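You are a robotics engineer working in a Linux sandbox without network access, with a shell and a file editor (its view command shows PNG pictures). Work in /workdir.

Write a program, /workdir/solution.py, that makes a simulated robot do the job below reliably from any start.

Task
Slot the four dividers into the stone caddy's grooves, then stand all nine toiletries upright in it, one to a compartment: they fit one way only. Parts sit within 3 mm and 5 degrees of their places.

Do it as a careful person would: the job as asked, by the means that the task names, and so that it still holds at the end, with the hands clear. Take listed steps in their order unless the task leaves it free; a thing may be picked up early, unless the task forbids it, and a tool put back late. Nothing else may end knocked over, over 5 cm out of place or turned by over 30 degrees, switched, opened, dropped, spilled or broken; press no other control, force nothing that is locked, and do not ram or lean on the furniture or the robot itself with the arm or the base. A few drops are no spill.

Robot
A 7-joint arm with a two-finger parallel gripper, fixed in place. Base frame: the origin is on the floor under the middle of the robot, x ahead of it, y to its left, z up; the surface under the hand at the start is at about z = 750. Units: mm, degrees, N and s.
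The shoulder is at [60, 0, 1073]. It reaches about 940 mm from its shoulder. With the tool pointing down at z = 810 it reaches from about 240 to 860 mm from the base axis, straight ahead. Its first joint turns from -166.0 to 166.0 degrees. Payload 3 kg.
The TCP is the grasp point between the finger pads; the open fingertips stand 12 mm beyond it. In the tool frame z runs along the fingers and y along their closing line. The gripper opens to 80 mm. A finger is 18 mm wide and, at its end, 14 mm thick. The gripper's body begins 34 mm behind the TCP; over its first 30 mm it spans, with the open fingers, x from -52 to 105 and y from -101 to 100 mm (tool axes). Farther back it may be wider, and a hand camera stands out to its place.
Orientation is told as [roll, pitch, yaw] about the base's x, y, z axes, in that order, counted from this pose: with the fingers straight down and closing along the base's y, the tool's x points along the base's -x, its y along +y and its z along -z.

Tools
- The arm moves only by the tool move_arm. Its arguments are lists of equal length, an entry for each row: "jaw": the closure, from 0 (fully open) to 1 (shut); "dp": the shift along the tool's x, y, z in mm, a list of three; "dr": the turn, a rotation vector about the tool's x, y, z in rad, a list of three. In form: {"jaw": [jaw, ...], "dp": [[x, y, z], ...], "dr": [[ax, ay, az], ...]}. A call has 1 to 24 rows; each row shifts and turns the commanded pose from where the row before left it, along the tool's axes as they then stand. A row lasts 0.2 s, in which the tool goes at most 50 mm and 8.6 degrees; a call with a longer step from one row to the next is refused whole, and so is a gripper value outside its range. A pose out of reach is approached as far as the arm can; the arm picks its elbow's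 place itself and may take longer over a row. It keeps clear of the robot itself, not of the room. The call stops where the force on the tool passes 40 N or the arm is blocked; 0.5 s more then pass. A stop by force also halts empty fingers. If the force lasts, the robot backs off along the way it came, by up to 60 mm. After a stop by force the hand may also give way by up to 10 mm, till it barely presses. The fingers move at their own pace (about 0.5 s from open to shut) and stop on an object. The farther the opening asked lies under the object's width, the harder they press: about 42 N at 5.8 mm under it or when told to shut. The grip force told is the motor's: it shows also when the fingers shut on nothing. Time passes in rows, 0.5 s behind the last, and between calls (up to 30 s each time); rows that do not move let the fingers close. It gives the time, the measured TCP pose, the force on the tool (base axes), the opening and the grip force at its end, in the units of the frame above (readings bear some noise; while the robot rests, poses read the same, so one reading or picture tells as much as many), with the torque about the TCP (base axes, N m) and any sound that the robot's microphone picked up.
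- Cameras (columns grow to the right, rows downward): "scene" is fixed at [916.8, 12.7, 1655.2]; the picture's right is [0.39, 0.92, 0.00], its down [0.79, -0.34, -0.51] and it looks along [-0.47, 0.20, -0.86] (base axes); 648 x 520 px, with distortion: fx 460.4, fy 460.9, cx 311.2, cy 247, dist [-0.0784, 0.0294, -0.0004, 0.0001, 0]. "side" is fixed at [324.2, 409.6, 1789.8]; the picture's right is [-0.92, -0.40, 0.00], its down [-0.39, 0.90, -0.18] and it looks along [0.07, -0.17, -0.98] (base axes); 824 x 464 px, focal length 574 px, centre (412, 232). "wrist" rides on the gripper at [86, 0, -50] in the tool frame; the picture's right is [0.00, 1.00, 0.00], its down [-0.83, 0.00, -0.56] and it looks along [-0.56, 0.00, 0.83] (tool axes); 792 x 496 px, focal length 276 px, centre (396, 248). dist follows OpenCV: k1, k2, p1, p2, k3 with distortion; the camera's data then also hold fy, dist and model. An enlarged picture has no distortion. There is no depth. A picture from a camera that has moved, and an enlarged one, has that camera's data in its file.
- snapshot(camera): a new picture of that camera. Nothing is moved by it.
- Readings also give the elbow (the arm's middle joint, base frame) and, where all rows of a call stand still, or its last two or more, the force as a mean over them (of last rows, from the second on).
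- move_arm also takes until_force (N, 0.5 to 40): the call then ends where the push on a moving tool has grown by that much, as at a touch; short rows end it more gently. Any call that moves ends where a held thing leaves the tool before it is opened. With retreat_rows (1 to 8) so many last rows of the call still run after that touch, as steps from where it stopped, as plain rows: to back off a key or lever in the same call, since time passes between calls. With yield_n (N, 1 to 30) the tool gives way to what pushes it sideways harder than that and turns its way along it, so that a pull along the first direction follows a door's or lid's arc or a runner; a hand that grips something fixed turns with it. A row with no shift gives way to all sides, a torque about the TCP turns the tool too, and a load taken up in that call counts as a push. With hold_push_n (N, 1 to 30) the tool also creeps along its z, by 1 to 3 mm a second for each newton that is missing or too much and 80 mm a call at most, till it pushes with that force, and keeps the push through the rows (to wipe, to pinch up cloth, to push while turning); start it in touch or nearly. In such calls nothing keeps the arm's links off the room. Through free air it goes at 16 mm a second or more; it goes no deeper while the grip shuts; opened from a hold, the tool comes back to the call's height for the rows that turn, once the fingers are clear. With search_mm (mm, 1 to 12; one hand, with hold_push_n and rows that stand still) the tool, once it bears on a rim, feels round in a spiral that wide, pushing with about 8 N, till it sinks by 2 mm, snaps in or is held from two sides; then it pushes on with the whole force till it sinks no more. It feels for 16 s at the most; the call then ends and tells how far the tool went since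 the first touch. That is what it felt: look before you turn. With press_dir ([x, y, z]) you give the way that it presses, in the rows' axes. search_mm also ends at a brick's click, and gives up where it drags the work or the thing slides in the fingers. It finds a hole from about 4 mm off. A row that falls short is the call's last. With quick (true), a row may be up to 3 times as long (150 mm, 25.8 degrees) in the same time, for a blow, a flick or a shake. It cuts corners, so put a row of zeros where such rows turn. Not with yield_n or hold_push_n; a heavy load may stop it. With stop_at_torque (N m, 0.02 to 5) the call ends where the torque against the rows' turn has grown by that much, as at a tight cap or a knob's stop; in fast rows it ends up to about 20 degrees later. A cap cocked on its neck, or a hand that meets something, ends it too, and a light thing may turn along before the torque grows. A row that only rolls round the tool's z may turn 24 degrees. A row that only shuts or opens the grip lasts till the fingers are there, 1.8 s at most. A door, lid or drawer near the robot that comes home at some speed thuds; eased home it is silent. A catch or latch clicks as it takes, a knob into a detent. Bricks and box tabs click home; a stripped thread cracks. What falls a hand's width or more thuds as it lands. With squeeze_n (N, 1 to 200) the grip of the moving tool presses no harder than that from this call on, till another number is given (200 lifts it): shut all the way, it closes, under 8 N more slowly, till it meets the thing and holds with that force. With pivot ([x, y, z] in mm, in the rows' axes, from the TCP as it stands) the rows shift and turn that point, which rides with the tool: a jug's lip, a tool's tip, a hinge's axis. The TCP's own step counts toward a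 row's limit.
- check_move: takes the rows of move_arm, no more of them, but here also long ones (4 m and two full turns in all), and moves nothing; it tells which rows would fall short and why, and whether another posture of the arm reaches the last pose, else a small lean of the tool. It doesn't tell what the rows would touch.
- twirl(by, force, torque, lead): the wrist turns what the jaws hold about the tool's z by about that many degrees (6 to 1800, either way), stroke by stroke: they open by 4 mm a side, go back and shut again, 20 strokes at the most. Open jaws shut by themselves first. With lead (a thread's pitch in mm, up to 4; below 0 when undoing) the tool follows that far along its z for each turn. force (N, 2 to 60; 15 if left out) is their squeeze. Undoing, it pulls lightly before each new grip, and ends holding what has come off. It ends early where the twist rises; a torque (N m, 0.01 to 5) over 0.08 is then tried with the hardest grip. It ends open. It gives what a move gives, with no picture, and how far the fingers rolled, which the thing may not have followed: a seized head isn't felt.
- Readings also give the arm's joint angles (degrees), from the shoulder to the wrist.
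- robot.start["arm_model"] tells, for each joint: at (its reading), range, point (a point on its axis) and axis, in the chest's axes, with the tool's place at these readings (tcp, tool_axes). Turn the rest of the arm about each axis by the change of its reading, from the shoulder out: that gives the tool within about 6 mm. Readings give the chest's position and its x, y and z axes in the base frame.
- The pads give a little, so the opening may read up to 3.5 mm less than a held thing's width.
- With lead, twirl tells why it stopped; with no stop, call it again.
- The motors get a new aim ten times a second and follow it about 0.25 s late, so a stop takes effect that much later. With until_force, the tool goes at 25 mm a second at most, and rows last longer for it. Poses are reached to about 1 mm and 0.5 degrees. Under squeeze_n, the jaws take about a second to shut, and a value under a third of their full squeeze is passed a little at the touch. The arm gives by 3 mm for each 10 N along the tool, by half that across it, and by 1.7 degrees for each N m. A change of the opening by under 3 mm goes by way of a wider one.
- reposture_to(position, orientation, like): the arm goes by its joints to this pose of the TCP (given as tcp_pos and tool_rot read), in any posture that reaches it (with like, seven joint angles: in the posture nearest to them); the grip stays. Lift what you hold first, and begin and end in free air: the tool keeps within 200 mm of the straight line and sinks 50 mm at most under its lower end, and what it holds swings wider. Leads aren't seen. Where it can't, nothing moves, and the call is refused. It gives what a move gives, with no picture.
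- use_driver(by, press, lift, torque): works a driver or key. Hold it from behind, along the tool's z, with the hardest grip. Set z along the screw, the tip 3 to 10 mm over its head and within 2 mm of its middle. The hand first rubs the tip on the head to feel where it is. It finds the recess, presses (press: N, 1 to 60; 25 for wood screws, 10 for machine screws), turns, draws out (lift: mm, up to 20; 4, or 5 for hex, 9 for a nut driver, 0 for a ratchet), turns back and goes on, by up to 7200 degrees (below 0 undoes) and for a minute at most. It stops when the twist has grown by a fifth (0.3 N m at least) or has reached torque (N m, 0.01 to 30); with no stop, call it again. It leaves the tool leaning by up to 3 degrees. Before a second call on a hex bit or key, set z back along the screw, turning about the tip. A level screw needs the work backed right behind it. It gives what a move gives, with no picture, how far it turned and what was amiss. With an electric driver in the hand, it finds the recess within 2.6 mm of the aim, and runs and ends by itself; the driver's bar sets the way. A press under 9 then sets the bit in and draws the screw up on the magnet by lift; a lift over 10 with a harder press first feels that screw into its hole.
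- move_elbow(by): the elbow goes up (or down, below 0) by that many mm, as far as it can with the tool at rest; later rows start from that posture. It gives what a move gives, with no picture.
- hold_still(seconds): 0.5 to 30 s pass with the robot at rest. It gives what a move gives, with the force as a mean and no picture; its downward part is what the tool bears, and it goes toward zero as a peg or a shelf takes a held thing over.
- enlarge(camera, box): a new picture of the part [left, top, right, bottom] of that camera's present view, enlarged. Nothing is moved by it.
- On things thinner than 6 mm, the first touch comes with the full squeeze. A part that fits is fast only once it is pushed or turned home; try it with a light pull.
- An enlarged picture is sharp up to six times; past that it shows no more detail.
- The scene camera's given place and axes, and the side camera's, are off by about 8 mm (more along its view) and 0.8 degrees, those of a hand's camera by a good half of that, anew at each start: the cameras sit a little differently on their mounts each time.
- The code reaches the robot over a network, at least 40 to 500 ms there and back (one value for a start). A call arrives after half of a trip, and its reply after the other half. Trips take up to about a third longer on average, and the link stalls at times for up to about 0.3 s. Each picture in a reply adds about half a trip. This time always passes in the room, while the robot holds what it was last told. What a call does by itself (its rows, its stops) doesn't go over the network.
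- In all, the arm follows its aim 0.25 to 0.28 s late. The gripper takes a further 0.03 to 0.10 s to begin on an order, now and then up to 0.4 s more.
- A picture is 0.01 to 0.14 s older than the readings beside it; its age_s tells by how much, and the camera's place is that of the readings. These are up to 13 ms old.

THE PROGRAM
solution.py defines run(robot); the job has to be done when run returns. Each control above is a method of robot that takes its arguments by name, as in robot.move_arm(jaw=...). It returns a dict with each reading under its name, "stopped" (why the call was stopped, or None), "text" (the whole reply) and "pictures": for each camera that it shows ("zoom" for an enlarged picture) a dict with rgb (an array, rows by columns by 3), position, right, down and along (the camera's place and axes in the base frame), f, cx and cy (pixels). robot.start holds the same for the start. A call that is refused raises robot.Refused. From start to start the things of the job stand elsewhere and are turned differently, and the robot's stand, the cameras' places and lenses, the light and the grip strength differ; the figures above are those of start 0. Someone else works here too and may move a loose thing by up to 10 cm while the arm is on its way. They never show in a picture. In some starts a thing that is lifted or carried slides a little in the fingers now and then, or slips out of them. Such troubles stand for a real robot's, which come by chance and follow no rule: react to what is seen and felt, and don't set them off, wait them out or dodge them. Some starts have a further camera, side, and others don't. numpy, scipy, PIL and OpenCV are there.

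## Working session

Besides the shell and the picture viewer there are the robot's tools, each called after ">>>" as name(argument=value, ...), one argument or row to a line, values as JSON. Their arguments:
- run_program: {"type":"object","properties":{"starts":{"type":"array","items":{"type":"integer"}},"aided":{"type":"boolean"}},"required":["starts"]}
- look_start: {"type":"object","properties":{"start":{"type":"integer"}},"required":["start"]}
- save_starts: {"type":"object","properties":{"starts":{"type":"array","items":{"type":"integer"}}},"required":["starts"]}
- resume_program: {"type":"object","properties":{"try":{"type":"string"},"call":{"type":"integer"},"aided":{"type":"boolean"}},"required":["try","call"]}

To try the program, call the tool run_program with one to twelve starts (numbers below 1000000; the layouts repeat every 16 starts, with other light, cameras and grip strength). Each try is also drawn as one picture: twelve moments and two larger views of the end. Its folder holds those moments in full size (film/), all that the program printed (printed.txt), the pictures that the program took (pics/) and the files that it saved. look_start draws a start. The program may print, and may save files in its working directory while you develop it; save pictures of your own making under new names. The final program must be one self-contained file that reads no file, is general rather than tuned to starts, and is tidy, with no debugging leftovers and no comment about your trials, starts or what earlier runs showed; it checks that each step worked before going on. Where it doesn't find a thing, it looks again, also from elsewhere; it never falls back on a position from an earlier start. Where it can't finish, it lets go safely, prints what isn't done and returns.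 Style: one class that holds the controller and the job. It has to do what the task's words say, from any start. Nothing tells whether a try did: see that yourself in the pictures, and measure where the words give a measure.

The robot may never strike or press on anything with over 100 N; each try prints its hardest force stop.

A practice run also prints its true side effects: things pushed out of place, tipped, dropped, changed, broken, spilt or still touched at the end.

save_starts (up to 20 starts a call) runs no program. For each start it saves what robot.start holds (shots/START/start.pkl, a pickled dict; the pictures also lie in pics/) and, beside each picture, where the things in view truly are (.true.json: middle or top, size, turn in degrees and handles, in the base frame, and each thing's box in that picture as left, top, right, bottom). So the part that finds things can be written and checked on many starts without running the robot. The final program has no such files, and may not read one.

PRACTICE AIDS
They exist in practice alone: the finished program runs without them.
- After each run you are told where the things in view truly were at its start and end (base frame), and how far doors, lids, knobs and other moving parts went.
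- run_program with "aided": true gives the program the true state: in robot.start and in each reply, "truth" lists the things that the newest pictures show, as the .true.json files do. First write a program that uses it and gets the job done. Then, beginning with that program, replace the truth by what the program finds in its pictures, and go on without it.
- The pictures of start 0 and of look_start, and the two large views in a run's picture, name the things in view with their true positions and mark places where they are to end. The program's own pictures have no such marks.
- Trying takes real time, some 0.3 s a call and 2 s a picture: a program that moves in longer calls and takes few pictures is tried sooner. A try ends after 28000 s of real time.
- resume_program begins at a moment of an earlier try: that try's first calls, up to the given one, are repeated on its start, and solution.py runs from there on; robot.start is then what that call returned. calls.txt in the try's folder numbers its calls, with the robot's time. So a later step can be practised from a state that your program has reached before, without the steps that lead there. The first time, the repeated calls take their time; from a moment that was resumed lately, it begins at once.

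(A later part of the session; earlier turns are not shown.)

```bash
cd /workdir && sed -n 1,290p src/d_plan.py
```

```text
    # ------------------------------------------------------------ moving

    def take_reply(self, reply):
        self.reply, self.width = reply, reply["width"]
        self.wrench = np.r_[reply.get("mean force", reply["force"]), reply["ft_torque"]]
        pose = shift(reply["tcp_pos"])
        pose[:3, :3] = Rotation.from_euler("xyz", reply["tool_rot"], degrees=True).as_matrix()
        self.tool = pose @ DOWN

    def set_opening(self, opening):
        jaw = float(np.clip(1 - opening / FULL_OPENING, 0, 1))
        if jaw == self.jaw:
            return
        self.jaw, still = jaw, [[0, 0, 0]] * 2
        for _ in range(3):
            self.take_reply(self.robot.move_arm(jaw=[jaw] * 2, dp=still, dr=still))
            if not self.reply["stopped"]:
                return
            self.aim = self.tool

    def follow(self, poses, step=40.0, **guard):
        """Move the tool through the poses.  Returns False if a guarded move met something."""
        path = [self.aim]
        for pose in poses:
            start = path[-1]
            stride, swing = pose[:3, 3] - start[:3, 3], turn_of(inv(start) @ pose)
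            count = int(np.ceil(max(norm(stride) / step, norm(swing) / 8.3) - 1e-3))
            path += [shift(stride * k / count) @ start @ spin(swing * k / count)
                     for k in range(1, count + 1)]
        if len(path) > 1 and not guard:
            path += path[-1:] * 3       # rows that stand still, in which the arm catches up
        for first in range(0, len(path) - 1, 24):
            stretch = path[first:first + 25]
            rows = [inv(a) @ b for a, b in zip(stretch, stretch[1:])]
            self.take_reply(self.robot.move_arm(
                jaw=[self.jaw] * len(rows), dp=[row[:3, 3].tolist() for row in rows],
                dr=[np.radians(turn_of(row)).tolist() for row in rows], **guard))
            error, stopped = inv(stretch[-1]) @ self.tool, self.reply["stopped"]
            astray = norm(error[:3, 3]) > 12 or norm(turn_of(error)) > 5
            self.aim = self.tool if stopped or astray else stretch[-1]
            self.check_grip()
            if stopped and guard:
                way = unit((stretch[-1] - stretch[0])[:3, 3])
                self.aim = shift(way * (way @ (self.tool - stretch[0])[:3, 3])) @ stretch[0]
                return False
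            if stopped or astray:
                raise RuntimeError(f"the arm didn't get there ({stopped})")
        return True

    def creep(self, tool):
        """A short step to a pose, in which the arm's steady error is learnt and allowed for."""
        self.follow([shift(self.trim) @ tool], 5)
        self.trim += 0.35 * (tool - self.tool)[:3, 3]

    def check_grip(self):
        thing = self.held
        if thing is not None:
            thing.pose = self.tool @ self.hold
            if self.width < DIVIDER_THICKNESS / 2:
                self.held, thing.pose, thing.lost_at = None, None, thing.pose
                raise RuntimeError(f"the {thing.name} slipped out of the fingers")

    def posture(self, tools):
        """The arm with its elbow up: the wrist's `span` from the shoulder, the last joint's `roll`,
        whether the joints are `able` to keep within their ranges, and the `forearm`'s frame."""
        along, across = tools[..., :3, 2], tools[..., :3, 1]
        hub = tools[..., :3, 3] - TOOL_LENGTH * along - self.shoulder
        hinge = unit(np.cross(UP, hub))
        for _ in range(5):
            wrist = hub - WRIST_OFFSET * unit(np.cross(along, hinge))
            span, ahead = norm(wrist, axis=-1), unit(wrist * (1, 1, 0))
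            reach = np.clip(span, 100, FULL_SPAN)
            upper, lower = (
                np.degrees(np.arccos((reach ** 2 + near ** 2 - far ** 2) / (2 * reach * near)))
                for near, far in ((UPPER_ARM, FOREARM), (FOREARM, UPPER_ARM)))
            slope = 90 - angle_between(unit(wrist), UP)
            pitch = np.radians(slope - lower - FOREARM_BEND)[..., None]
            forearm, side = ahead * np.cos(pitch) + UP * np.sin(pitch), np.cross(UP, ahead)
            hinge = unit(np.cross(forearm, along))
            sense = np.sign(np.sum(hinge * side, -1) + 0.3)
            hinge = hinge * sense[..., None]
        roll = wrapped(45 + np.degrees(np.arctan2(np.sum(np.cross(hinge, across) * along, -1),
                                                  np.sum(hinge * across, -1)))) - 45
        bend, swivel = sense * angle_between(forearm, along), angle_between(hinge, side)
        able = ((span < FULL_SPAN) & (roll > ROLL_RANGE[0]) & (roll < ROLL_RANGE[1])
                & (90 - slope - upper - UPPER_ARM_BEND < 96)
                & (upper + lower + UPPER_ARM_BEND + FOREARM_BEND < 168)
                & (bend > -22) & (swivel < 50 + 50 * ramp(bend, 10, 35)))
        frame = tools.copy()
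        frame[..., :3, :] = np.stack(
            [forearm, np.cross(hinge, forearm), hinge, wrist + self.shoulder], -1)
        return Record(span=span, roll=roll, able=able, forearm=frame)

    def within_reach(self, tool, span):
        """The pose drawn toward the robot till it is within reach and in the hand's area."""
        for _ in range(3):
            excess = max(self.posture(tool).span - span, 0)
            tool = shift(1.1 * excess * unit((self.shoulder - tool[:3, 3]) * (1, 1, 0))) @ tool
        corners = apply(inv(self.caddy) @ tool, PALM_SKIN)[:, :2]
        inward = (np.maximum(HAND_AREA[0] - corners.min(0), 0)
                  + np.minimum(HAND_AREA[1] - corners.max(0), 0))
        return shift(self.caddy[:3, :2] @ inward) @ tool

    def way_across(self, goal):
        """Poses from the tool's to the goal, turning the way round that the last joint allows."""
        ends = self.aim, goal
        twists = [twist_of(end) for end in ends]
        swings = [turn_of(turn("z", -twist) @ end @ DOWN) for twist, end in zip(twists, ends)]
        azimuths = [bearing(end[:3, 3] - self.shoulder) for end in ends]
        allowed = (azimuths[1] - azimuths[0]
                   - self.posture(goal).roll + self.reply["joint angles"][6])
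        sweep = allowed + wrapped(twists[1] - twists[0] - allowed)
        stride, swing = goal[:3, 3] - self.aim[:3, 3], swings[1] - swings[0]
        count = int(max(norm(stride) / 36, np.hypot(sweep, norm(swing)) / 7.5)) + 1
        between = []
        for part in np.arange(1, count) / count:
            lean = 1 - ramp(abs(sweep), 15, 60) * ramp(abs(part - 0.5), 0.5, 0.25)
            between.append(shift(self.aim[:3, 3] + part * stride)
                           @ turn("z", twists[0] + part * sweep)
                           @ spin(lean * (swings[0] + part * swing)) @ DOWN)
        span = max(EASY_SPAN, *self.posture(np.array(ends)).span)
        return [self.aim] + [self.within_reach(pose, span) for pose in between] + [goal]

    def safe_levels(self, path):
        """The heights for the TCP along a path.  The empty hand keeps above all that may stand in
        its way.  A load is carried low, with room to slide and to swing down; it rises for the
        things that it passes, and never sinks."""
        if self.held is None:
            points = hand_skin(self.width)
            tops = [apply(thing.pose, thing.skin)[:, 2].max() + 14
                    for thing in self.things if thing.pose is not None]
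            top = max([self.caddy[2, 3] + SAFE_HEIGHT] + tops)
            return np.full(len(path), top - min((points @ pose[2, :3]).min() for pose in path))
        step = 5.0

        def cells(spots):
            local = apply(inv(self.caddy), spots)[:, :2]
            return tuple(np.clip(local / step + 150, 0, 299).astype(int).T)

        tops = np.vstack([self.obstacles(self.held).points]
                         + [apply(self.caddy, skin(part)) for part in KEEP_OUT])
        heights = np.full((300, 300), self.caddy[2, 3] + 6, np.float32)
        np.maximum.at(heights, cells(tops), tops[:, 2])
        heights = cv2.dilate(heights, cv2.getStructuringElement(cv2.MORPH_ELLIPSE, (9, 9)))
        if any(thing.pose is None for thing in self.toiletries):
            heights = np.maximum(heights, self.caddy[2, 3] + SAFE_HEIGHT - CARRY_CLEARANCE)
        middle, levels = apply(self.hold, self.held.middle), []
        for pose in path:
            body = np.vstack([self.arm_skin(pose, self.width), apply(pose @ self.hold, self.held.skin)])
            levels.append(pose[2, 3] + (heights[cells(body)] - body[:, 2]).max()
                          + CARRY_CLEARANCE + 1.8 * norm(pose[:2, :3] @ middle))
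        return np.maximum.accumulate([self.aim[2, 3]] + levels + levels[-1:])[2:]

    def rise(self, level=None):
        """Go straight up, slowly at first, to a level or else to the lowest safe one."""
        rise = (level or self.safe_levels([self.aim])[0]) - self.aim[2, 3]
        if rise > 2:
            self.follow([raised(self.aim, height) for height in (3, 8, 15, 23, 32, 45, 65)
                         if height < rise] + [raised(self.aim, rise)], 25)

    def travel(self, goal):
        """Rise, and go across to the goal or to the lowest safe pose above it."""
        path = self.way_across(goal)
        levels = self.safe_levels(path)
        self.rise(levels[0])
        self.follow([raised(pose, max(level - pose[2, 3], 0))
                     for pose, level in zip(path[1:], levels[1:])], 25 if self.held else 40)
        drift = inv(self.aim) @ self.tool       # relative steps let the true command wander off
        self.aim = self.aim @ shift(drift[:3, 3] / 2) @ spin(turn_of(drift) / 2)

    # ------------------------------------------------------------ planning

    def seated(self, thing):
        """Whether a thing is known to be in its place in the caddy."""
        if thing.pose is None or thing is self.held or not thing.way_known:
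            return False
        errors = inv(self.caddy @ thing.seats) @ thing.pose
        if thing.round:
            askew = angle_between(errors[:, :3, 2], UP)
        else:
            askew = Rotation.from_matrix(errors[:, :3, :3]).magnitude() * 180 / np.pi
        return bool(((norm(errors[:, :3, 3], axis=1) < 3.2) & (askew < 4.5)).any())

    def free_seats(self, thing):
        seats = self.caddy @ thing.seats
        for other in self.dividers:
            if other is not thing and other.name == thing.name and self.seated(other):
                seats = seats[norm(seats[:, :3, 3] - other.pose[:3, 3], axis=1) > 10]
        return seats

    def obstacles(self, thing):
        """Points on everything but the thing.  `owners` index `movable`, and are below zero for
        the caddy, its dividers and the racks; `firm` marks all that is in its place."""
        others = [other for other in self.things if other is not thing and other.pose is not None]
        fixed = [apply(self.caddy, CADDY_SKIN), *self.racks]
        movable, clouds, firm = [], [], [True]
        for other in others:
            if other.notches and self.seated(other):
                fixed.append(apply(other.pose, other.skin))
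            else:
                movable.append(other)
                clouds.append(apply(other.pose, other.skin))
                firm.append(self.seated(other))
        counts = [len(cloud) for cloud in [np.vstack(fixed)] + clouds]
        return Record(points=np.vstack(fixed + clouds), movable=movable, firm=np.repeat(firm, counts),
                      owners=np.repeat(np.arange(-1, len(movable)), counts))

    def effort(self, tools, steepest):
        """What tool poses cost the arm; infinite where it can't take them."""
        arm, tilt = self.posture(tools), angle_between(tools[..., :3, 2], -UP)
        cost = (tilt / 16) ** 2 + 12 * ramp(arm.span, EASY_SPAN - 15, FULL_SPAN) ** 2
        return np.where(arm.able & (tilt < steepest), cost, np.inf)

    def arm_skin(self, tool, opening):
        """Points all over the hand and the forearm's end, those on the fingers first."""
        return np.vstack([apply(tool, hand_skin(opening)),
                          apply(self.posture(tool).forearm, FOREARM_SKIN)])

    def crowding(self, tool, opening, obstacles, grazing=False):
        """What it costs to lower the hand to a pose, and the things that have to make way for it.

        If `grazing`, the fingertips may touch the ground.
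        """
        points = self.arm_skin(tool, opening)
        local, heights = apply(inv(self.caddy), points), points[:, 2] - self.ground(points)
        heights[:len(FINGER_SKIN)] += 5 * grazing
        if (heights.min() < 2.5 or gaps(KEEP_OUT, local).min() < 5
                or (local[:, :2] < HAND_AREA[0]).any() or (local[:, :2] > HAND_AREA[1]).any()):
            return np.inf, []
        near, room = apply(inv(tool), obstacles.points), np.full(len(obstacles.points), 99.0)
        close = (np.abs(near - (30, 0, -120)) < (100, 118, 146)).all(1)
        room[close] = gaps(fingers(opening) + PALM, near[close])
        high = obstacles.points[:, 2] > points[-len(FOREARM_SKIN):, 2].min() - 20
        if high.any():
            near = apply(inv(self.posture(tool).forearm), obstacles.points[high])
            room[high] = np.minimum(room[high], gaps(FOREARM_END, near))
        firm = obstacles.firm
        owners = np.unique(obstacles.owners[room < np.where(firm, 1.5, 5)])
        if (owners < 0).any():
            return np.inf, []
        blockers = [obstacles.movable[owner] for owner in owners]
        return (6 * ramp(room[firm].min(), 6, 1.5) + 6 * ramp(room[~firm].min(initial=99), 16, 5)
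                + sum(400 if self.seated(other) else 100 for other in blockers)), blockers

    def ease(self, tools, opening, obstacles):
        """What the cheapest of some tool poses costs."""
        return min((effort + self.crowding(tool, opening, obstacles)[0]
                    for tool, effort in zip(tools, self.effort(tools, 58)) if effort < np.inf),
                   default=np.inf)

    def divider_pinches(self, thing):
        """Where to pinch a divider: (point, closing line, width, cost, whether fit for a seat)."""
        _, across, upward = thing.pose[:3, :3].T
        end = thing.parts[0].half[0]
        for along in (0, -7, 7, -14, 14, -35, 35, -56, 56, 2 - end, end - 2):
            central = abs(along) + end < 85
            for depth in (4, 0):
                for level in (DIVIDER_HEIGHT - depth, depth):
                    yield (apply(thing.pose, (along, 0, level)), across, DIVIDER_THICKNESS,
                           abs(along) / 14 + 4 - depth, central)
            if abs(along) not in (7, 14):
                yield (apply(thing.pose, (along, 0, DIVIDER_HEIGHT / 2)), upward, DIVIDER_HEIGHT,
                       abs(along) / 28, True)

    def toiletry_pinches(self, thing):
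        """Where to pinch a toiletry, in the same form: just under its uppermost faces."""
        axes = thing.pose[:3, :3].T
        vertical = np.abs(axes[:, 2]).argmax()
        top = axes[vertical] * np.sign(axes[vertical, 2])
        if thing.round and vertical != 2:
            for rise in (0, thing.parts[0].half[0] - 9):
                yield apply(thing.pose, thing.middle) + rise * UP, axes[2], thing.height, 5, False
        for part in thing.parts:
            rises = [(part.half[vertical] - depth, 0.015 * (12 - depth) ** 2)
                     for depth in (2, 7, 12)]
            if part.round and vertical == 2:
                lines = [(thing.pose[:3, :3] @ turn("z", yaw)[:3, 0], 2 * part.half[0], 0)
                         for yaw in range(0, 180, 15)]
            elif part.round:
                top, rises = UP, [(0, 0.0), (4, 0.3), (8, 1.0)]
                lines = [(unit(np.cross(axes[2], UP)), 2 * part.half[0], part.half[2])]
            else:
                lines = [(axes[axis], 2 * part.half[axis], part.half[3 - axis - vertical])
                         for axis in range(3) if axis != vertical]
            for line, width, half_length in lines:
                extent = max(half_length - 14, 0) // 7
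                for aside in 7 * np.arange(-extent, extent + 1):
                    point = apply(thing.pose, part.mid) + aside * unit(np.cross(line, top))
                    lever = norm(np.cross(point - apply(thing.pose, thing.parts[0].mid), top))
```

```bash
cd /workdir && sed -n 290,570p src/d_plan.py
```

```text
                    lever = norm(np.cross(point - apply(thing.pose, thing.parts[0].mid), top))
                    for rise, cost in rises:
                        yield point + rise * top, line, width, cost + (lever / 22) ** 2, True

    def grips(self, thing):
        """The ways to take hold of a thing where it is.

        A thing that lies askew may also be pinched with a level hand, which then squares it up.
        A grip is `exact` if it is known well enough to put the thing in a tight place.
        """
        pitches = np.array([turn("y", pitch) @ shift(0, 0, -short) for pitch, short in PITCHES])
        shorts = np.array(PITCHES)[:, 1]
        level, rows = self.levelled(thing, thing.pose) is not None, []
        pinches = self.divider_pinches(thing) if thing.notches else self.toiletry_pinches(thing)
        for point, line, width, cost, exact in pinches:
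            if width + PICK_SLACK > FULL_OPENING or abs(line[2]) > 0.82:
                continue
            for closing in (line, -line):
                square_on = shift(point) @ pointing_down(closing) @ pitches
                ways = [(square_on, 0)]
                if abs(closing[2]) > 0.1:
                    ways.append((shift(point) @ pointing_down(unit(closing * (1, 1, 0))) @ pitches,
                                 4 + 12 * abs(closing[2])))
                for tools, extra in ways:
                    for tool, square_tool, short in zip(tools, square_on, shorts):
                        lift = np.eye(4)
                        if thing.notches and width == DIVIDER_HEIGHT:   # no deeper than its back
                            face = thing.pose[:3, 1] * np.sign(thing.pose[2, 1])
                            depth = ((point - apply(square_tool, FINGERTIPS)) @ face).max()
                            lift = shift(face * max(depth - DIVIDER_THICKNESS / 2 - 0.5, 0))
                        rows.append((lift @ tool, inv(lift @ square_tool) @ thing.pose, width,
                                     cost + extra + short / 2, exact and level))
        tools, holds, widths, costs, exact = map(np.array, zip(*rows))
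        costs = costs + self.effort(tools, 58)
        return Record(tools=tools, holds=holds, widths=widths, costs=costs, exact=exact)

    def present_grip(self, exact):
        return Record(tools=self.tool[None], holds=self.hold[None], widths=np.array([self.width]),
                      costs=np.zeros(1), exact=np.array([exact]))

    def pick_opening(self, thing, tool, hold, width):
        """The opening with which the hand fits round a thing, as it is and as held; or None."""
        def fits(pose, span):
            return gaps(fingers(span + RELEASE_SLACK) + PALM, apply(pose, thing.skin)).min() > 1.9

        if fits(hold, width):
            for span in np.arange(width, FULL_OPENING - PICK_SLACK + 0.1, 8)[:5]:
                if fits(inv(tool) @ thing.pose, span):
                    return span + PICK_SLACK
        return None

    def best_move(self, thing, grips, targets, prices, exact=False, steepest=58):
        """The cheapest grip and target, with the things in the way; None if there is none."""
        rows = np.flatnonzero(np.isfinite(grips.costs) & (grips.exact | (not exact)))
        if not len(rows) or not len(targets):
            return None
        tools, holds, widths = grips.tools[rows], grips.holds[rows], grips.widths[rows]
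        places = targets @ inv(holds)[:, None]
        totals = grips.costs[rows, None] + prices + self.effort(places, steepest)
        totals += np.abs(self.posture(places).roll - self.posture(tools).roll[:, None]) / 300
        obstacles, known, best, least = self.obstacles(thing), {}, None, np.inf
        for row in np.argsort(totals.min(1)):
            if totals[row].min() >= least:
                break
            width, opening, picking = widths[row], None, (0, [])
            grazing = bool(thing.notches) and width > DIVIDER_HEIGHT / 2
            if thing is not self.held:
                opening = self.pick_opening(thing, tools[row], holds[row], width)
                if opening is None:
                    continue
                picking = self.crowding(tools[row], opening, obstacles, grazing)
            for column in np.argsort(totals[row]):
                cost, place = totals[row, column] + picking[0], places[row, column]
                if cost >= least:
                    break
                key = (width, *np.round(place[:3] * (30, 30, 30, 1)).ravel())
                if key not in known:
                    known[key] = self.crowding(place, width + RELEASE_SLACK, obstacles, grazing)
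                if cost + known[key][0] < least:
                    least = cost + known[key][0]
                    best = Record(thing=thing, approach=inv(thing.pose) @ tools[row],
                                  hold=holds[row], width=width, opening=opening, cost=least,
                                  exact=exact, target=targets[column],
                                  blockers=picking[1] + known[key][1])
        return best

    def spare_poses(self, thing, rest, shunned):
        """Poses for a thing, turned from `rest` about the vertical, at the best free spots, and
        their prices.  A thing that is in the way has to go well clear of the `shunned` points."""
        step = 5.0
        axes = [np.arange(low, high + 1, step) for low, high in SPARE_AREA.T]
        local = lattice(*axes, [0])
        spots = apply(self.caddy, local)
        spots[:, 2] = self.ground(spots)
        room = KDTree(self.obstacles(thing).points[:, :2]).query(spots[:, :2])[0]
        toll = 8 * ramp(room, 110, 15) ** 2 + 4 * ramp(local[:, 1], -140, -190)
        off_edge = np.abs((np.abs(local[:, :2] - BOARD_MIDDLE) - BOARD_HALF).max(1))
        off_caddy = (np.abs(local[:, :2]) - OUTER_HALF).max(1)
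        toll[(room < 15) | (off_edge < 4) | (gaps(KEEP_OUT, local) < 20)
             | (off_caddy < (110 if len(shunned) and not thing.notches else 15))] = np.inf
        if len(shunned):
            low = shunned[shunned[:, 2] < self.caddy[2, 3] + thing.height + 25]
            toll[KDTree(low[:, :2]).query(spots[:, :2])[0] < 35] = np.inf
        toll = toll.reshape(len(axes[0]), -1)
        carriage = (norm(spots - thing.pose[:3, 3], axis=1) / 120
                    + 8 * ramp(norm((spots - self.shoulder)[:, :2], axis=1), 620, 800))
        poses, chosen = [], []
        for yaw in range(0, 360, 30):
            turned = placed(turn("z", yaw) @ rest, thing.middle, np.zeros(3))
            shape, footprint = apply(turned, thing.skin), np.zeros((37, 37), np.uint8)
            corners = np.round(shape[:, 1::-1] / step + 18).astype(np.int32)
            cv2.fillConvexPoly(footprint, cv2.convexHull(corners), 1)
            prices = cv2.dilate(toll, footprint, borderValue=np.inf).ravel() + carriage
            for _ in range(15):
                best = prices.argmin()
                if np.isfinite(prices[best]):
                    poses.append(shift(spots[best] - self.caddy[:3, 3] - shape[:, 2].min() * UP)
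                                 @ self.caddy @ turned)
                    chosen.append(prices[best])
                prices[norm(spots - spots[best], axis=1) < 50] = np.inf
        return np.array(poses), np.array(chosen)

    def leaning_poses(self, thing):
        """Poses, and their prices, of a divider that stands on an end and leans on the caddy.

        From there, unlike from lying flat, it can be gripped by its faces.
        """
        obstacles, poses, prices = self.obstacles(thing), [], []
        others = KDTree(obstacles.points[len(CADDY_SKIN):, :2])
        regrips = [shift(along, 0, DIVIDER_HEIGHT) @ turn("z", yaw) @ DOWN @ turn("y", pitch)
                   for along in (-56, 56) for yaw in (0, 180) for pitch in (-45, 45)]
        for side, along in lattice(range(4), (-50, 0, 50)):
            foot = (self.caddy @ turn("z", 90 * side)
                    @ shift(OUTER_HALF[int(side) % 2] + 6.5, along, 0) @ turn("y", -4))
            if others.query(foot[:2, 3])[0] < 16:
                continue
            on_end = (foot @ shift(0, 0, thing.parts[0].half[0]) @ turn("z", 90) @ turn("y", 90)
                      @ shift(-thing.middle))
            for pose in [on_end] + [flipped(thing, on_end, axis) for axis in "xyz"]:
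                poses.append(pose)
                prices.append(self.ease(pose @ regrips, 16, obstacles))
        return np.array(poses), np.array(prices)

    def lying_poses(self, thing, shunned):
        """Sets of poses, with their prices, of a thing that is laid down at a spare spot."""
        step = 15 if thing.round else 180 if thing.notches else 90
        rests = [turn("x", 90) @ turn("z", roll) for roll in range(0, 360, step)]
        rests += [turn("x", 180)] * bool(thing.notches)
        rests.sort(key=lambda rest: -rest[2, :3] @ thing.pose[2, :3])
        obstacles = self.obstacles(thing)
        for rest in rests[:1 if abs(thing.pose[2, 2]) < 0.3 else 3]:
            poses, prices = self.spare_poses(thing, rest, shunned)
            for index, pose in enumerate(() if len(shunned) else poses):
                if thing.notches:
                    spot, ways = apply(pose, thing.middle) + 16 * UP, (pose[:3, 0], -pose[:3, 0])
                else:
                    spot, ways = apply(pose, (0, 0, thing.height - 12)) + 8 * UP, (pose[:3, 2],)
                regrips = [shift(spot) @ turn("z", bearing(way)) @ turn("y", 45) @ DOWN
                           for way in ways]
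                prices[index] += self.ease(np.array(regrips), 60, obstacles)
            yield poses, prices

    def onward(self, thing, pose, stage):
        """What the rest of the way costs a thing that is put down in a pose of some stage."""
        before = thing.pose, thing.way_known, self.held
        thing.pose, thing.way_known, self.held = pose, True, None
        move = self.plan(thing, self.grips(thing), lowest=stage + 1)
        thing.pose, thing.way_known, self.held = before
        return np.inf if move is None else move.cost

    def staging(self, thing, grips, poses, prices, stage):
        """The cheapest move to one of the poses that leads on; else a dear one that doesn't."""
        def bar(pose, radius):
            errors = inv(pose) @ poses
            prices[(norm(errors[:, :3, 3], axis=1) < radius)
                   & (np.trace(errors, axis1=1, axis2=2) > 3.9)] = np.inf

        if len(poses) and thing is not self.held:
            bar(thing.pose, 30)
        moves = []
        while len(moves) < 5 and all(move.cost > DEAD_END for move in moves):
            move = self.best_move(thing, grips, poses, prices)
            if move is None:
                break
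            move.cost += 25 + min(self.onward(thing, move.target, stage), DEAD_END)
            moves.append(move)
            bar(move.target, 130)
        return moves

    def plan(self, thing, grips, shunned=(), lowest=LYING):
        """The first move of a thing's cheapest way into the caddy, or None.

        The way may lead through the stages from `lowest` up: lying, on end, standing at a spare
        spot.  If there are points to shun, it has to begin with a move to a spot clear of them.
        """
        def stages():
            yield STANDING, self.spare_poses(thing, np.eye(4), shunned)
            if thing.pose[2, 2] < 0.95 and lowest <= ON_END and thing.notches and not len(shunned):
                yield ON_END, self.leaning_poses(thing)
            if thing.pose[2, 2] < 0.95 and lowest <= LYING:
                yield from ((LYING, option) for option in self.lying_poses(thing, shunned))

        moves = []
        if thing.way_known and not len(shunned):
            moves += filter(None, [self.best_move(thing, grips, self.free_seats(thing), 0, True, 32)])
        if lowest <= STANDING and all(move.cost > 400 for move in moves):
            for stage, option in stages():
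                moves += self.staging(thing, grips, *option, stage)
                if any(move.cost < 250 - 75 * stage for move in moves):
                    break
        return min(moves, key=lambda move: move.cost, default=None)

    def next_move(self, thing, shunned=(), depth=3):
        """The move that brings a thing on, or first one that clears the way for it."""
        move = self.plan(thing, self.grips(thing), shunned)
        if move is None or not move.blockers:
            return move
        shunned = np.vstack([np.reshape(shunned, (-1, 3)), apply(move.target, thing.skin),
                             self.arm_skin(thing.pose @ move.approach, move.opening),
                             self.arm_skin(move.target @ inv(move.hold), move.width)])
        for blocker in move.blockers if depth else ():
            clearing = self.next_move(blocker, shunned, depth - 1)
            if clearing is not None:
                return clearing
        return None

    def free_stroke(self, thing, way, obstacles):
        """How far along a way a thing is best dragged, and the room that it has there."""
        others, points = KDTree(obstacles.points), apply(thing.pose, thing.skin[::3])
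        best, start = None, None
        for distance in range(0, 65, 4):
            pose = shift(distance * way) @ thing.pose
            touches = np.sum(gaps(thing.parts, apply(inv(pose), obstacles.points)) < 0.5)
            middle = apply(inv(self.caddy) @ pose, thing.middle)[:2]
            outside = np.max([SPARE_AREA[0] + 15 - middle, middle - SPARE_AREA[1], (0, 0)])
            start = start or (touches, outside)
            if touches > start[0] + 2 or outside > start[1]:
                break
            room = np.minimum(others.query(points + distance * way)[0], 30).mean()
            if distance > 10 and (best is None or room > best[1] + 0.1):
                best = distance * way, room
        return best

    def best_press(self, thing, stroke, obstacles):
        """The best pose for the shut fingers on top of a thing, to drag it; or None."""
        points, tools = apply(thing.pose, thing.skin), []
        middle = apply(thing.pose, thing.middle)
        for spot in np.unique(np.round((points - middle)[:, :2] / 10), axis=0) * 10 + middle[:2]:
            top = points[norm(points[:, :2] - spot, axis=1) < 15, 2].max()
            tools += [shift(*spot, top + FINGERTIPS[0, 2]) @ turn("z", bearing(stroke) + yaw) @ DOWN
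                      for yaw in range(0, 360, 90)]
        tools = np.array(tools)
        costs = self.effort(tools, 10) + norm(tools[:, :2, 3] - middle[:2], axis=1) / 10
        for index in np.argsort(costs)[:np.isfinite(costs).sum()]:
            if all(self.crowding(shift(part * stroke) @ tools[index], 1, obstacles)[0] < 100
                   for part in (0, 0.3, 0.6, 1)):
                return tools[index]
        return None

    def best_drag(self, thing):
        """For a thing that leaves the fingers no room: where to press on it and the stroke that
        brings it where it is easiest to take; None if there is no such stroke."""
        obstacles, pose, drags = self.obstacles(thing), thing.pose, []
        for yaw in range(0, 360, 30):
            way = apply(turn("z", bearing(self.caddy[:3, 0]) + yaw), (1, 0, 0))
            stroke, room = self.free_stroke(thing, way, obstacles) or (None, 0)
            tool = None if stroke is None else self.best_press(thing, stroke, obstacles)
            if tool is not None:
                thing.pose = shift(stroke) @ pose
                move = self.best_move(thing, self.grips(thing), thing.pose[None], 0)
                thing.pose = pose
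                cost = (min(move.cost, 400) if move else 400) / 10 - room
                cost += 30 * sum(unit(earlier) @ way > 0.8 for earlier in thing.strokes)
                drags.append(Record(tool=tool, stroke=stroke, cost=cost))
        return min(drags, key=lambda drag: drag.cost, default=None)
```

```bash
cd /workdir && cat src/a_geom.py
```

```text
"""Slot four dividers into the stone caddy, then stand nine toiletries in its compartments.

Everything is located by fitting its known shape to the wrist camera's pictures.  A pose is a
4 x 4 matrix in the base frame; lengths are in mm and angles in degrees.  The caddy's frame has x
along its long side, y away from the dividers' racks, and z = 0 on the work board.
"""
from types import SimpleNamespace as Record

import cv2
import numpy as np
from numpy.linalg import inv, norm
from scipy.spatial import KDTree
from scipy.spatial.transform import Rotation

# The work board and the caddy.
TABLE_Z = 750.0
BOARD_THICKNESS = 9.0
BOARD_MIDDLE, BOARD_HALF = np.array([0.0, -50.0]), np.array([290.0, 140.0])
OUTER_HALF, INNER_HALF = np.array([85.0, 77.0]), np.array([73.0, 65.0])
FLOOR, RIM = 10.0, 40.0
GROOVES = ((-25.0, 39.0), (-35.0, 9.0))
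GROOVE_MOUTH, GROOVE_DEPTH = 7.7, 5.0
DIVIDER_THICKNESS, DIVIDER_HEIGHT, CHAMFER = 4.0, 30.0, 1.5
DIVIDER_LENGTHS = (155.0, 139.0)
NOTCH_WIDTH = 5.0

# Regions round the caddy, as lower and upper corner: where loose things are looked for, where
# they may be set aside, and where the hand may go.
SEARCH_AREA = np.array([[-462.0, -202.0], [490.0, 270.0]])
SPARE_AREA = np.array([[-410.0, -190.0], [420.0, 240.0]])
HAND_AREA = np.array([[-492.0, -700.0], [540.0, 268.0]])
SAFE_HEIGHT = 146.0     # over the board: clears the tallest toiletry, wherever it stands
CARRY_CLEARANCE = 26.0
TIME_ALLOWED = 7000.0

# name: footprint, is round, body's height, edge radius, colour, cap's (diameter, top, colour)
TOILETRIES = {
    "cold cream jar": ((51, 51), True, 50, 2.0, "white", None),
    "lip balm": ((25, 25), True, 46, 2.0, "blue", (25, 64, "gold")),
    "soap carton": ((29, 51), False, 70, 0.8, "orange", None),
    "cotton bud box": ((43, 51), False, 80, 1.0, "teal", None),
    "nail polish": ((29, 37), False, 42, 4.5, "purple", (15, 80, "white")),
    "scent bottle": ((43, 25), False, 62, 3.5, "yellow", (18, 90, "gold")),
    "rose water bottle": ((57, 25), False, 78, 4.5, "red", (20, 102, "white")),
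    "talc tin": ((57, 37), False, 98, 5.0, "pink", (26, 114, "white")),
    "hair oil bottle": ((37, 37), True, 96, 4.0, "green", (20, 120, "yellow")),
}

# colour: hue, its tolerance, least and most saturation, with the caddy's stone taken as grey
COLOURS = {
    "white": (0, 900, -1.0, 0.24), "blue": (218, 28, 0.28, 2.0), "gold": (36, 24, 0.45, 2.0),
    "orange": (24, 14, 0.60, 2.0), "teal": (180, 32, 0.25, 2.0), "purple": (287, 32, 0.28, 2.0),
    "yellow": (46, 13, 0.60, 2.0), "red": (358, 15, 0.55, 2.0), "pink": (342, 27, 0.20, 0.58),
    "green": (112, 38, 0.30, 2.0), "wood": (25, 18, 0.33, 2.0),
}
LABELLED, LABEL_SIZE = ("red", "green", "yellow", "pink"), 45.0     # bodies with a paper label

# The arm: shoulder to elbow, elbow to wrist, and from the wrist across and along the tool's axis.
UPPER_ARM, FOREARM, WRIST_OFFSET, TOOL_LENGTH = 326.6, 392.8, 88.0, 207.0
UPPER_ARM_BEND, FOREARM_BEND = 14.6, 12.1
EASY_SPAN, FULL_SPAN = 704.0, 718.5
ROLL_RANGE = (-200.0, 110.0)
FULL_OPENING, PICK_SLACK, RELEASE_SLACK = 80.0, 12.0, 7.0
FINGERTIPS = np.array([[-9.0, 0.0, 12.0], [9.0, 0.0, 12.0]])
# Grips: how far the tool leans about its closing line, and how far it stops short.
PITCHES = [(pitch, 0) for pitch in (0, -10, 10, -20, 20, -30, 30, -38, 38, -45, 45, -53, 53)]
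PITCHES += [(-50, 5), (50, 5)]
# How far a thing may have slid along and swung about the tool's axes, between the pads.
IN_HAND, UNMOVED = (1.5, 0.2, 1.5, 0.1, 1.5, 0.1), (0.1, 0.1, 0.1, 0.05, 0.05, 0.05)
# The merit of a fit, from 0 to 1: enough to look closer, to confirm a pose, to take a new one.
HINTED, CONFIRMED, FOUND = 0.17, 0.38, 0.5
# The stages on a fallen thing's way to its seat, and the cost of a way that doesn't get there.
LYING, ON_END, STANDING = range(3)
DEAD_END = 2000.0
UP = np.array([0.0, 0.0, 1.0])
DOWN = np.diag([-1.0, 1.0, -1.0, 1.0])


# ---------------------------------------------------------------- poses and solids

def shift(*offset):
    pose = np.eye(4)
    pose[:3, 3] = np.ravel(offset)
    return pose


def spin(vector):
    """The turn by a rotation vector in degrees."""
    pose = np.eye(4)
    pose[:3, :3] = cv2.Rodrigues(np.radians(np.asarray(vector, float)))[0]
    return pose


def turn(axis, degrees):
    return spin(np.eye(3)["xyz".index(axis)] * degrees)


def turn_of(pose):
    """The rotation vector of a pose, in degrees."""
    return Rotation.from_matrix(pose[:3, :3]).as_rotvec(degrees=True)


def apply(pose, points):
    return np.asarray(points, float) @ pose[:3, :3].T + pose[:3, 3]


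def unit(vectors):
    return vectors / (norm(vectors, axis=-1, keepdims=True) + 1e-12)


def raised(pose, height):
    return shift(0, 0, height) @ pose


def placed(pose, point, where):
    """The pose shifted so that its own `point` comes to lie at `where`."""
    return shift(where - apply(pose, point)) @ pose


def flipped(thing, pose, axis):
    """A thing's pose after half a turn about one of its own axes, through its middle."""
    return pose @ placed(turn(axis, 180), thing.middle, thing.middle)


def pointing_down(closing):
    """The tool's axes for a closing line, with the fingers as near to straight down as may be."""
    frame, under = np.eye(4), unit(closing * closing[2] - UP)
    frame[:3, :3] = np.c_[np.cross(closing, under), closing, under]
    return frame


def angle_between(a, b):
    return np.degrees(np.arccos(np.clip(np.sum(a * b, axis=-1), -1, 1)))


def bearing(vector):
    return np.degrees(np.arctan2(vector[1], vector[0]))


def wrapped(degrees):
    return (degrees + 180) % 360 - 180


def twist_of(tool):
    """How far a tool that points more or less down is turned about the vertical."""
    upright = tool @ DOWN
    return bearing((upright[0, 0] + upright[1, 1], upright[1, 0] - upright[0, 1]))


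def ramp(value, zero, one):
    return np.clip((value - zero) / (one - zero), 0, 1)


def lattice(*axes):
    """Every combination of the given coordinates, the first one running slowest."""
    return np.stack(np.meshgrid(*axes, indexing="ij"), -1).reshape(-1, len(axes)).astype(float)


def square(radius, step=3.0):
    """Level offsets that fill a square."""
    return lattice(*[np.arange(-radius, radius + 1, step)] * 2, [0])


def solid(x, y, z, round=False, edge=0.0, colour=None):
    """A box, or a cylinder along z, given by its extents; `core` is it without the edge radius."""
    low, high = np.array([sorted(x), sorted(y), sorted(z)], float).T
    mid, half = (low + high) / 2, (high - low) / 2
    if round:
        angles = np.radians(np.arange(0, 360, 7.5))
        corners = np.array([(np.cos(a), np.sin(a), end) for a in angles for end in (-1, 1)])
    else:
        corners = lattice((-1, 1), (-1, 1), (-1, 1))
    return Record(mid=mid, half=half, round=round, edge=edge, colour=colour,
                  core=mid + corners * (half - edge))


def skin(part):
    """Points at most 7 mm apart all over a solid."""
    points = lattice(*[np.linspace(-1, 1, int(half / 3.5) + 2) for half in part.half])
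    points = points[np.abs(points).max(1) == 1]
    if part.round:
        points[:, :2] = unit(points[:, :2]) * np.abs(points[:, :2]).max(1, keepdims=True)
    return part.mid + points * part.half


def gaps(parts, points):
    """How far each point is at least from the solids; below zero inside them."""
    least = np.full(len(points), np.inf)
    for part in parts:
        offset = np.abs(points - part.mid)
        if part.round:
            offset[:, :2] = np.hypot(offset[:, :1], offset[:, 1:2])
        least = np.minimum(least, (offset - part.half).max(1))
    return least


def first_hits(eye, points, screens, margin):
    """At what share of their length the rays from the eye to the points meet one of the screens,
    a list of (pose, solid)."""
    if not screens or not len(points):
        return np.full(len(points), np.inf)
    frames = np.array([shift(-part.mid) @ inv(pose) for pose, part in screens])
    half = np.array([part.half for _, part in screens])[:, None] + margin
    rounds = np.array([part.round for _, part in screens])
    start = (frames[:, :3, :3] @ eye + frames[:, :3, 3])[:, None]
    ray = (points - eye) @ frames[:, :3, :3].transpose(0, 2, 1) + 1e-9
    enter, leave = (-np.sign(ray) * half - start) / ray, (np.sign(ray) * half - start) / ray
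    if rounds.any():
        foot, along = start[rounds, :, :2], ray[rounds, :, :2]
        a, b = (along ** 2).sum(2), (foot * along).sum(2)
        root = np.sqrt(np.maximum(b * b - a * ((foot ** 2).sum(2) - half[rounds, :, 0] ** 2), 0))
        enter[rounds, :, :2] = ((-b - root) / a)[..., None]
        leave[rounds, :, :2] = ((-b + root) / a)[..., None]
    enter, leave = enter.max(2), leave.min(2)
    return np.where((enter < leave) & (leave > 0), enter, np.inf).min(0)


def screened(eye, points, screens, margin):
    """Which points the screens hide from the eye."""
    return first_hits(eye, points, screens, margin) < 1 - 1.5 / norm(points - eye, axis=1)


def fingers(opening):
    """The fingers' solids in the tool's frame."""
    steps = ((0, 14, -8, 12, 9), (6, 21, -21, -8, 10), (12, 27, -34, -18, 11))
    return [solid((-wide, wide), (side * (opening / 2 + inner), side * (opening / 2 + outer)),
                  (back, front))
            for side in (-1, 1) for inner, outer, back, front, wide in steps]


# The rest of the hand in the tool's frame: palm, its back, block, camera, stalk and wrist.
PALM = [solid((-25, 25), (-102, 102), (-60, -34)), solid((-32, 32), (-104, 104), (-125, -60)),
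        solid((-52, -25), (-18, 18), (-98, -52)), solid((76, 116), (-15, 15), (-86, -46)),
        solid((25, 80), (-6, 6), (-110, -68)), solid((-50, 50), (-50, 50), (-260, -105))]
PALM_SKIN = np.vstack([points for part in PALM for points in (part.core, skin(part)[::5])])
FINGER_SKIN = np.vstack([skin(part) for part in fingers(1.0)])
# The room that the forearm's end needs, in a frame with x along it and z along the wrist's hinge.
FOREARM_END = [solid((-60, 60), (-60, 60), (-60, 130), True),
               solid((-200, 0), (-57, 57), (-50, 125))]
FOREARM_SKIN = np.vstack([skin(part)[::23] for part in FOREARM_END])
WRIST_CAMERA = shift(86.1, 0, -49.6) @ turn("y", -34.2) @ turn("z", 90)
CADDY_WALLS = (
    [solid((s * INNER_HALF[0], s * OUTER_HALF[0]), (-OUTER_HALF[1], OUTER_HALF[1]), (0, RIM))
     for s in (-1, 1)]
    + [solid((-OUTER_HALF[0], OUTER_HALF[0]), (s * INNER_HALF[1], s * OUTER_HALF[1]), (0, RIM))
       for s in (-1, 1)])
CADDY_SKIN = np.vstack([skin(wall) for wall in CADDY_WALLS])
RACK_SKIN = np.vstack([skin(solid((s * 43, s * 58), (-11, 11), (0, 12))) for s in (-1, 1)])
# The far corners of the work area, which belong to the crockery and the towel tray.
KEEP_OUT = [solid((383, 700), (90, 400), (-10, 95)), solid((-500, -262), (145, 400), (-10, 22))]


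def hand_skin(opening):
    spread = np.sign(FINGER_SKIN) * (0, opening / 2, 0)
    return np.vstack([FINGER_SKIN + spread, PALM_SKIN])


def rim_edges(outer):
    """Points and directions along the caddy's rim: inside and round the grooves, or outside."""
    points, directions = [], []
    for axis in (0, 1):
        end, wall = (OUTER_HALF if outer else INNER_HALF)[[axis, 1 - axis]]
        corners = [(-end, wall)]
        for groove in () if outer else GROOVES[axis]:
            left, right = groove - GROOVE_MOUTH / 2, groove + GROOVE_MOUTH / 2
            corners += [(left, wall), (left, wall + GROOVE_DEPTH),
                        (right, wall + GROOVE_DEPTH), (right, wall)]
        for side in (-1, 1):
            line = (np.array(corners + [(end, wall)]) * (1, side))[:, [axis, 1 - axis]]
            for a, b in zip(line, line[1:]):
                length = norm(b - a)
                for along in np.linspace(1.5, length - 1.5, max(2, int(length / 2.5))):
                    points.append([*(a + unit(b - a) * along), RIM])
                    directions.append([*unit(b - a), 0])
    return np.array(points), np.array(directions)


def compartments(axis):
    """The middle and the width of the caddy's three columns (axis 0) or rows (axis 1)."""
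    first, second = GROOVES[axis]
    half = DIVIDER_THICKNESS / 2
    spans = ((-INNER_HALF[axis], first - half), (first + half, second - half),
             (second + half, INNER_HALF[axis]))
    return [((low + high) / 2, high - low) for low, high in spans]


def make_thing(name, parts, round, seats, notches=()):
    """A loose thing: its frame stands under its foot, `seats` are its places in the caddy.

    `pose` is None while it isn't known, and `lost_at` is where it last slipped from the fingers.
    `way_known` tells that its ends have been told apart; `strokes` are the drags that it has had.
    """
    height = parts[-1].mid[2] + parts[-1].half[2]
    return Record(name=name, parts=parts, round=round, seats=np.array(seats), notches=notches,
                  height=height, middle=height / 2 * UP,
                  skin=np.vstack([skin(part) for part in parts]),
                  pose=None, lost_at=None, way_known=False, doubted=False, strokes=[])


def make_dividers():
    """The long dividers, which go in first with their notches up, and then the short ones."""
    dividers = []
    for axis, (name, length) in enumerate(zip(("long", "short"), DIVIDER_LENGTHS)):
        end, half = length / 2, DIVIDER_THICKNESS / 2
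        body = solid((-end, end), (-half, half), (0, DIVIDER_HEIGHT), colour="wood")
        body.core = np.vstack([
            lattice((-end, end), (-half, half), (CHAMFER, DIVIDER_HEIGHT - CHAMFER)),
            lattice((CHAMFER - end, end - CHAMFER), (-half, half), (0, DIVIDER_HEIGHT))])
        seats = [shift(0, groove, FLOOR) if axis == 0 else shift(groove, 0, FLOOR) @ turn("z", 90)
                 for groove in GROOVES[1 - axis]]
        notch_level = DIVIDER_HEIGHT * (0.75, 0.25)[axis]
        notches = [np.array([groove, 0, notch_level]) for groove in GROOVES[axis]]
        dividers += [make_thing(name + " divider", [body], False, seats, notches) for _ in seats]
    return dividers


def make_toiletries():
    """The toiletries, shortest first, each with the tightest compartment that takes it."""
    toiletries = []
    for name, ((width, depth), round, height, edge, colour, cap) in TOILETRIES.items():
        parts = [solid((-width / 2, width / 2), (-depth / 2, depth / 2), (0, height),
                       round, edge, colour)]
        if cap:
            across = (-cap[0] / 2, cap[0] / 2)
            parts.append(solid(across, across, (height, cap[1]), True, 1.2, cap[2]))
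        x, y = (min((room, middle) for middle, room in compartments(axis) if room > size)[1]
                for axis, size in enumerate((width, depth)))
        seats = [shift(x, y, FLOOR) @ turn("z", yaw) for yaw in range(0, 360, 15 if round else 180)]
        toiletries.append(make_thing(name, parts, round, seats))
    return sorted(toiletries, key=lambda thing: thing.height)
```

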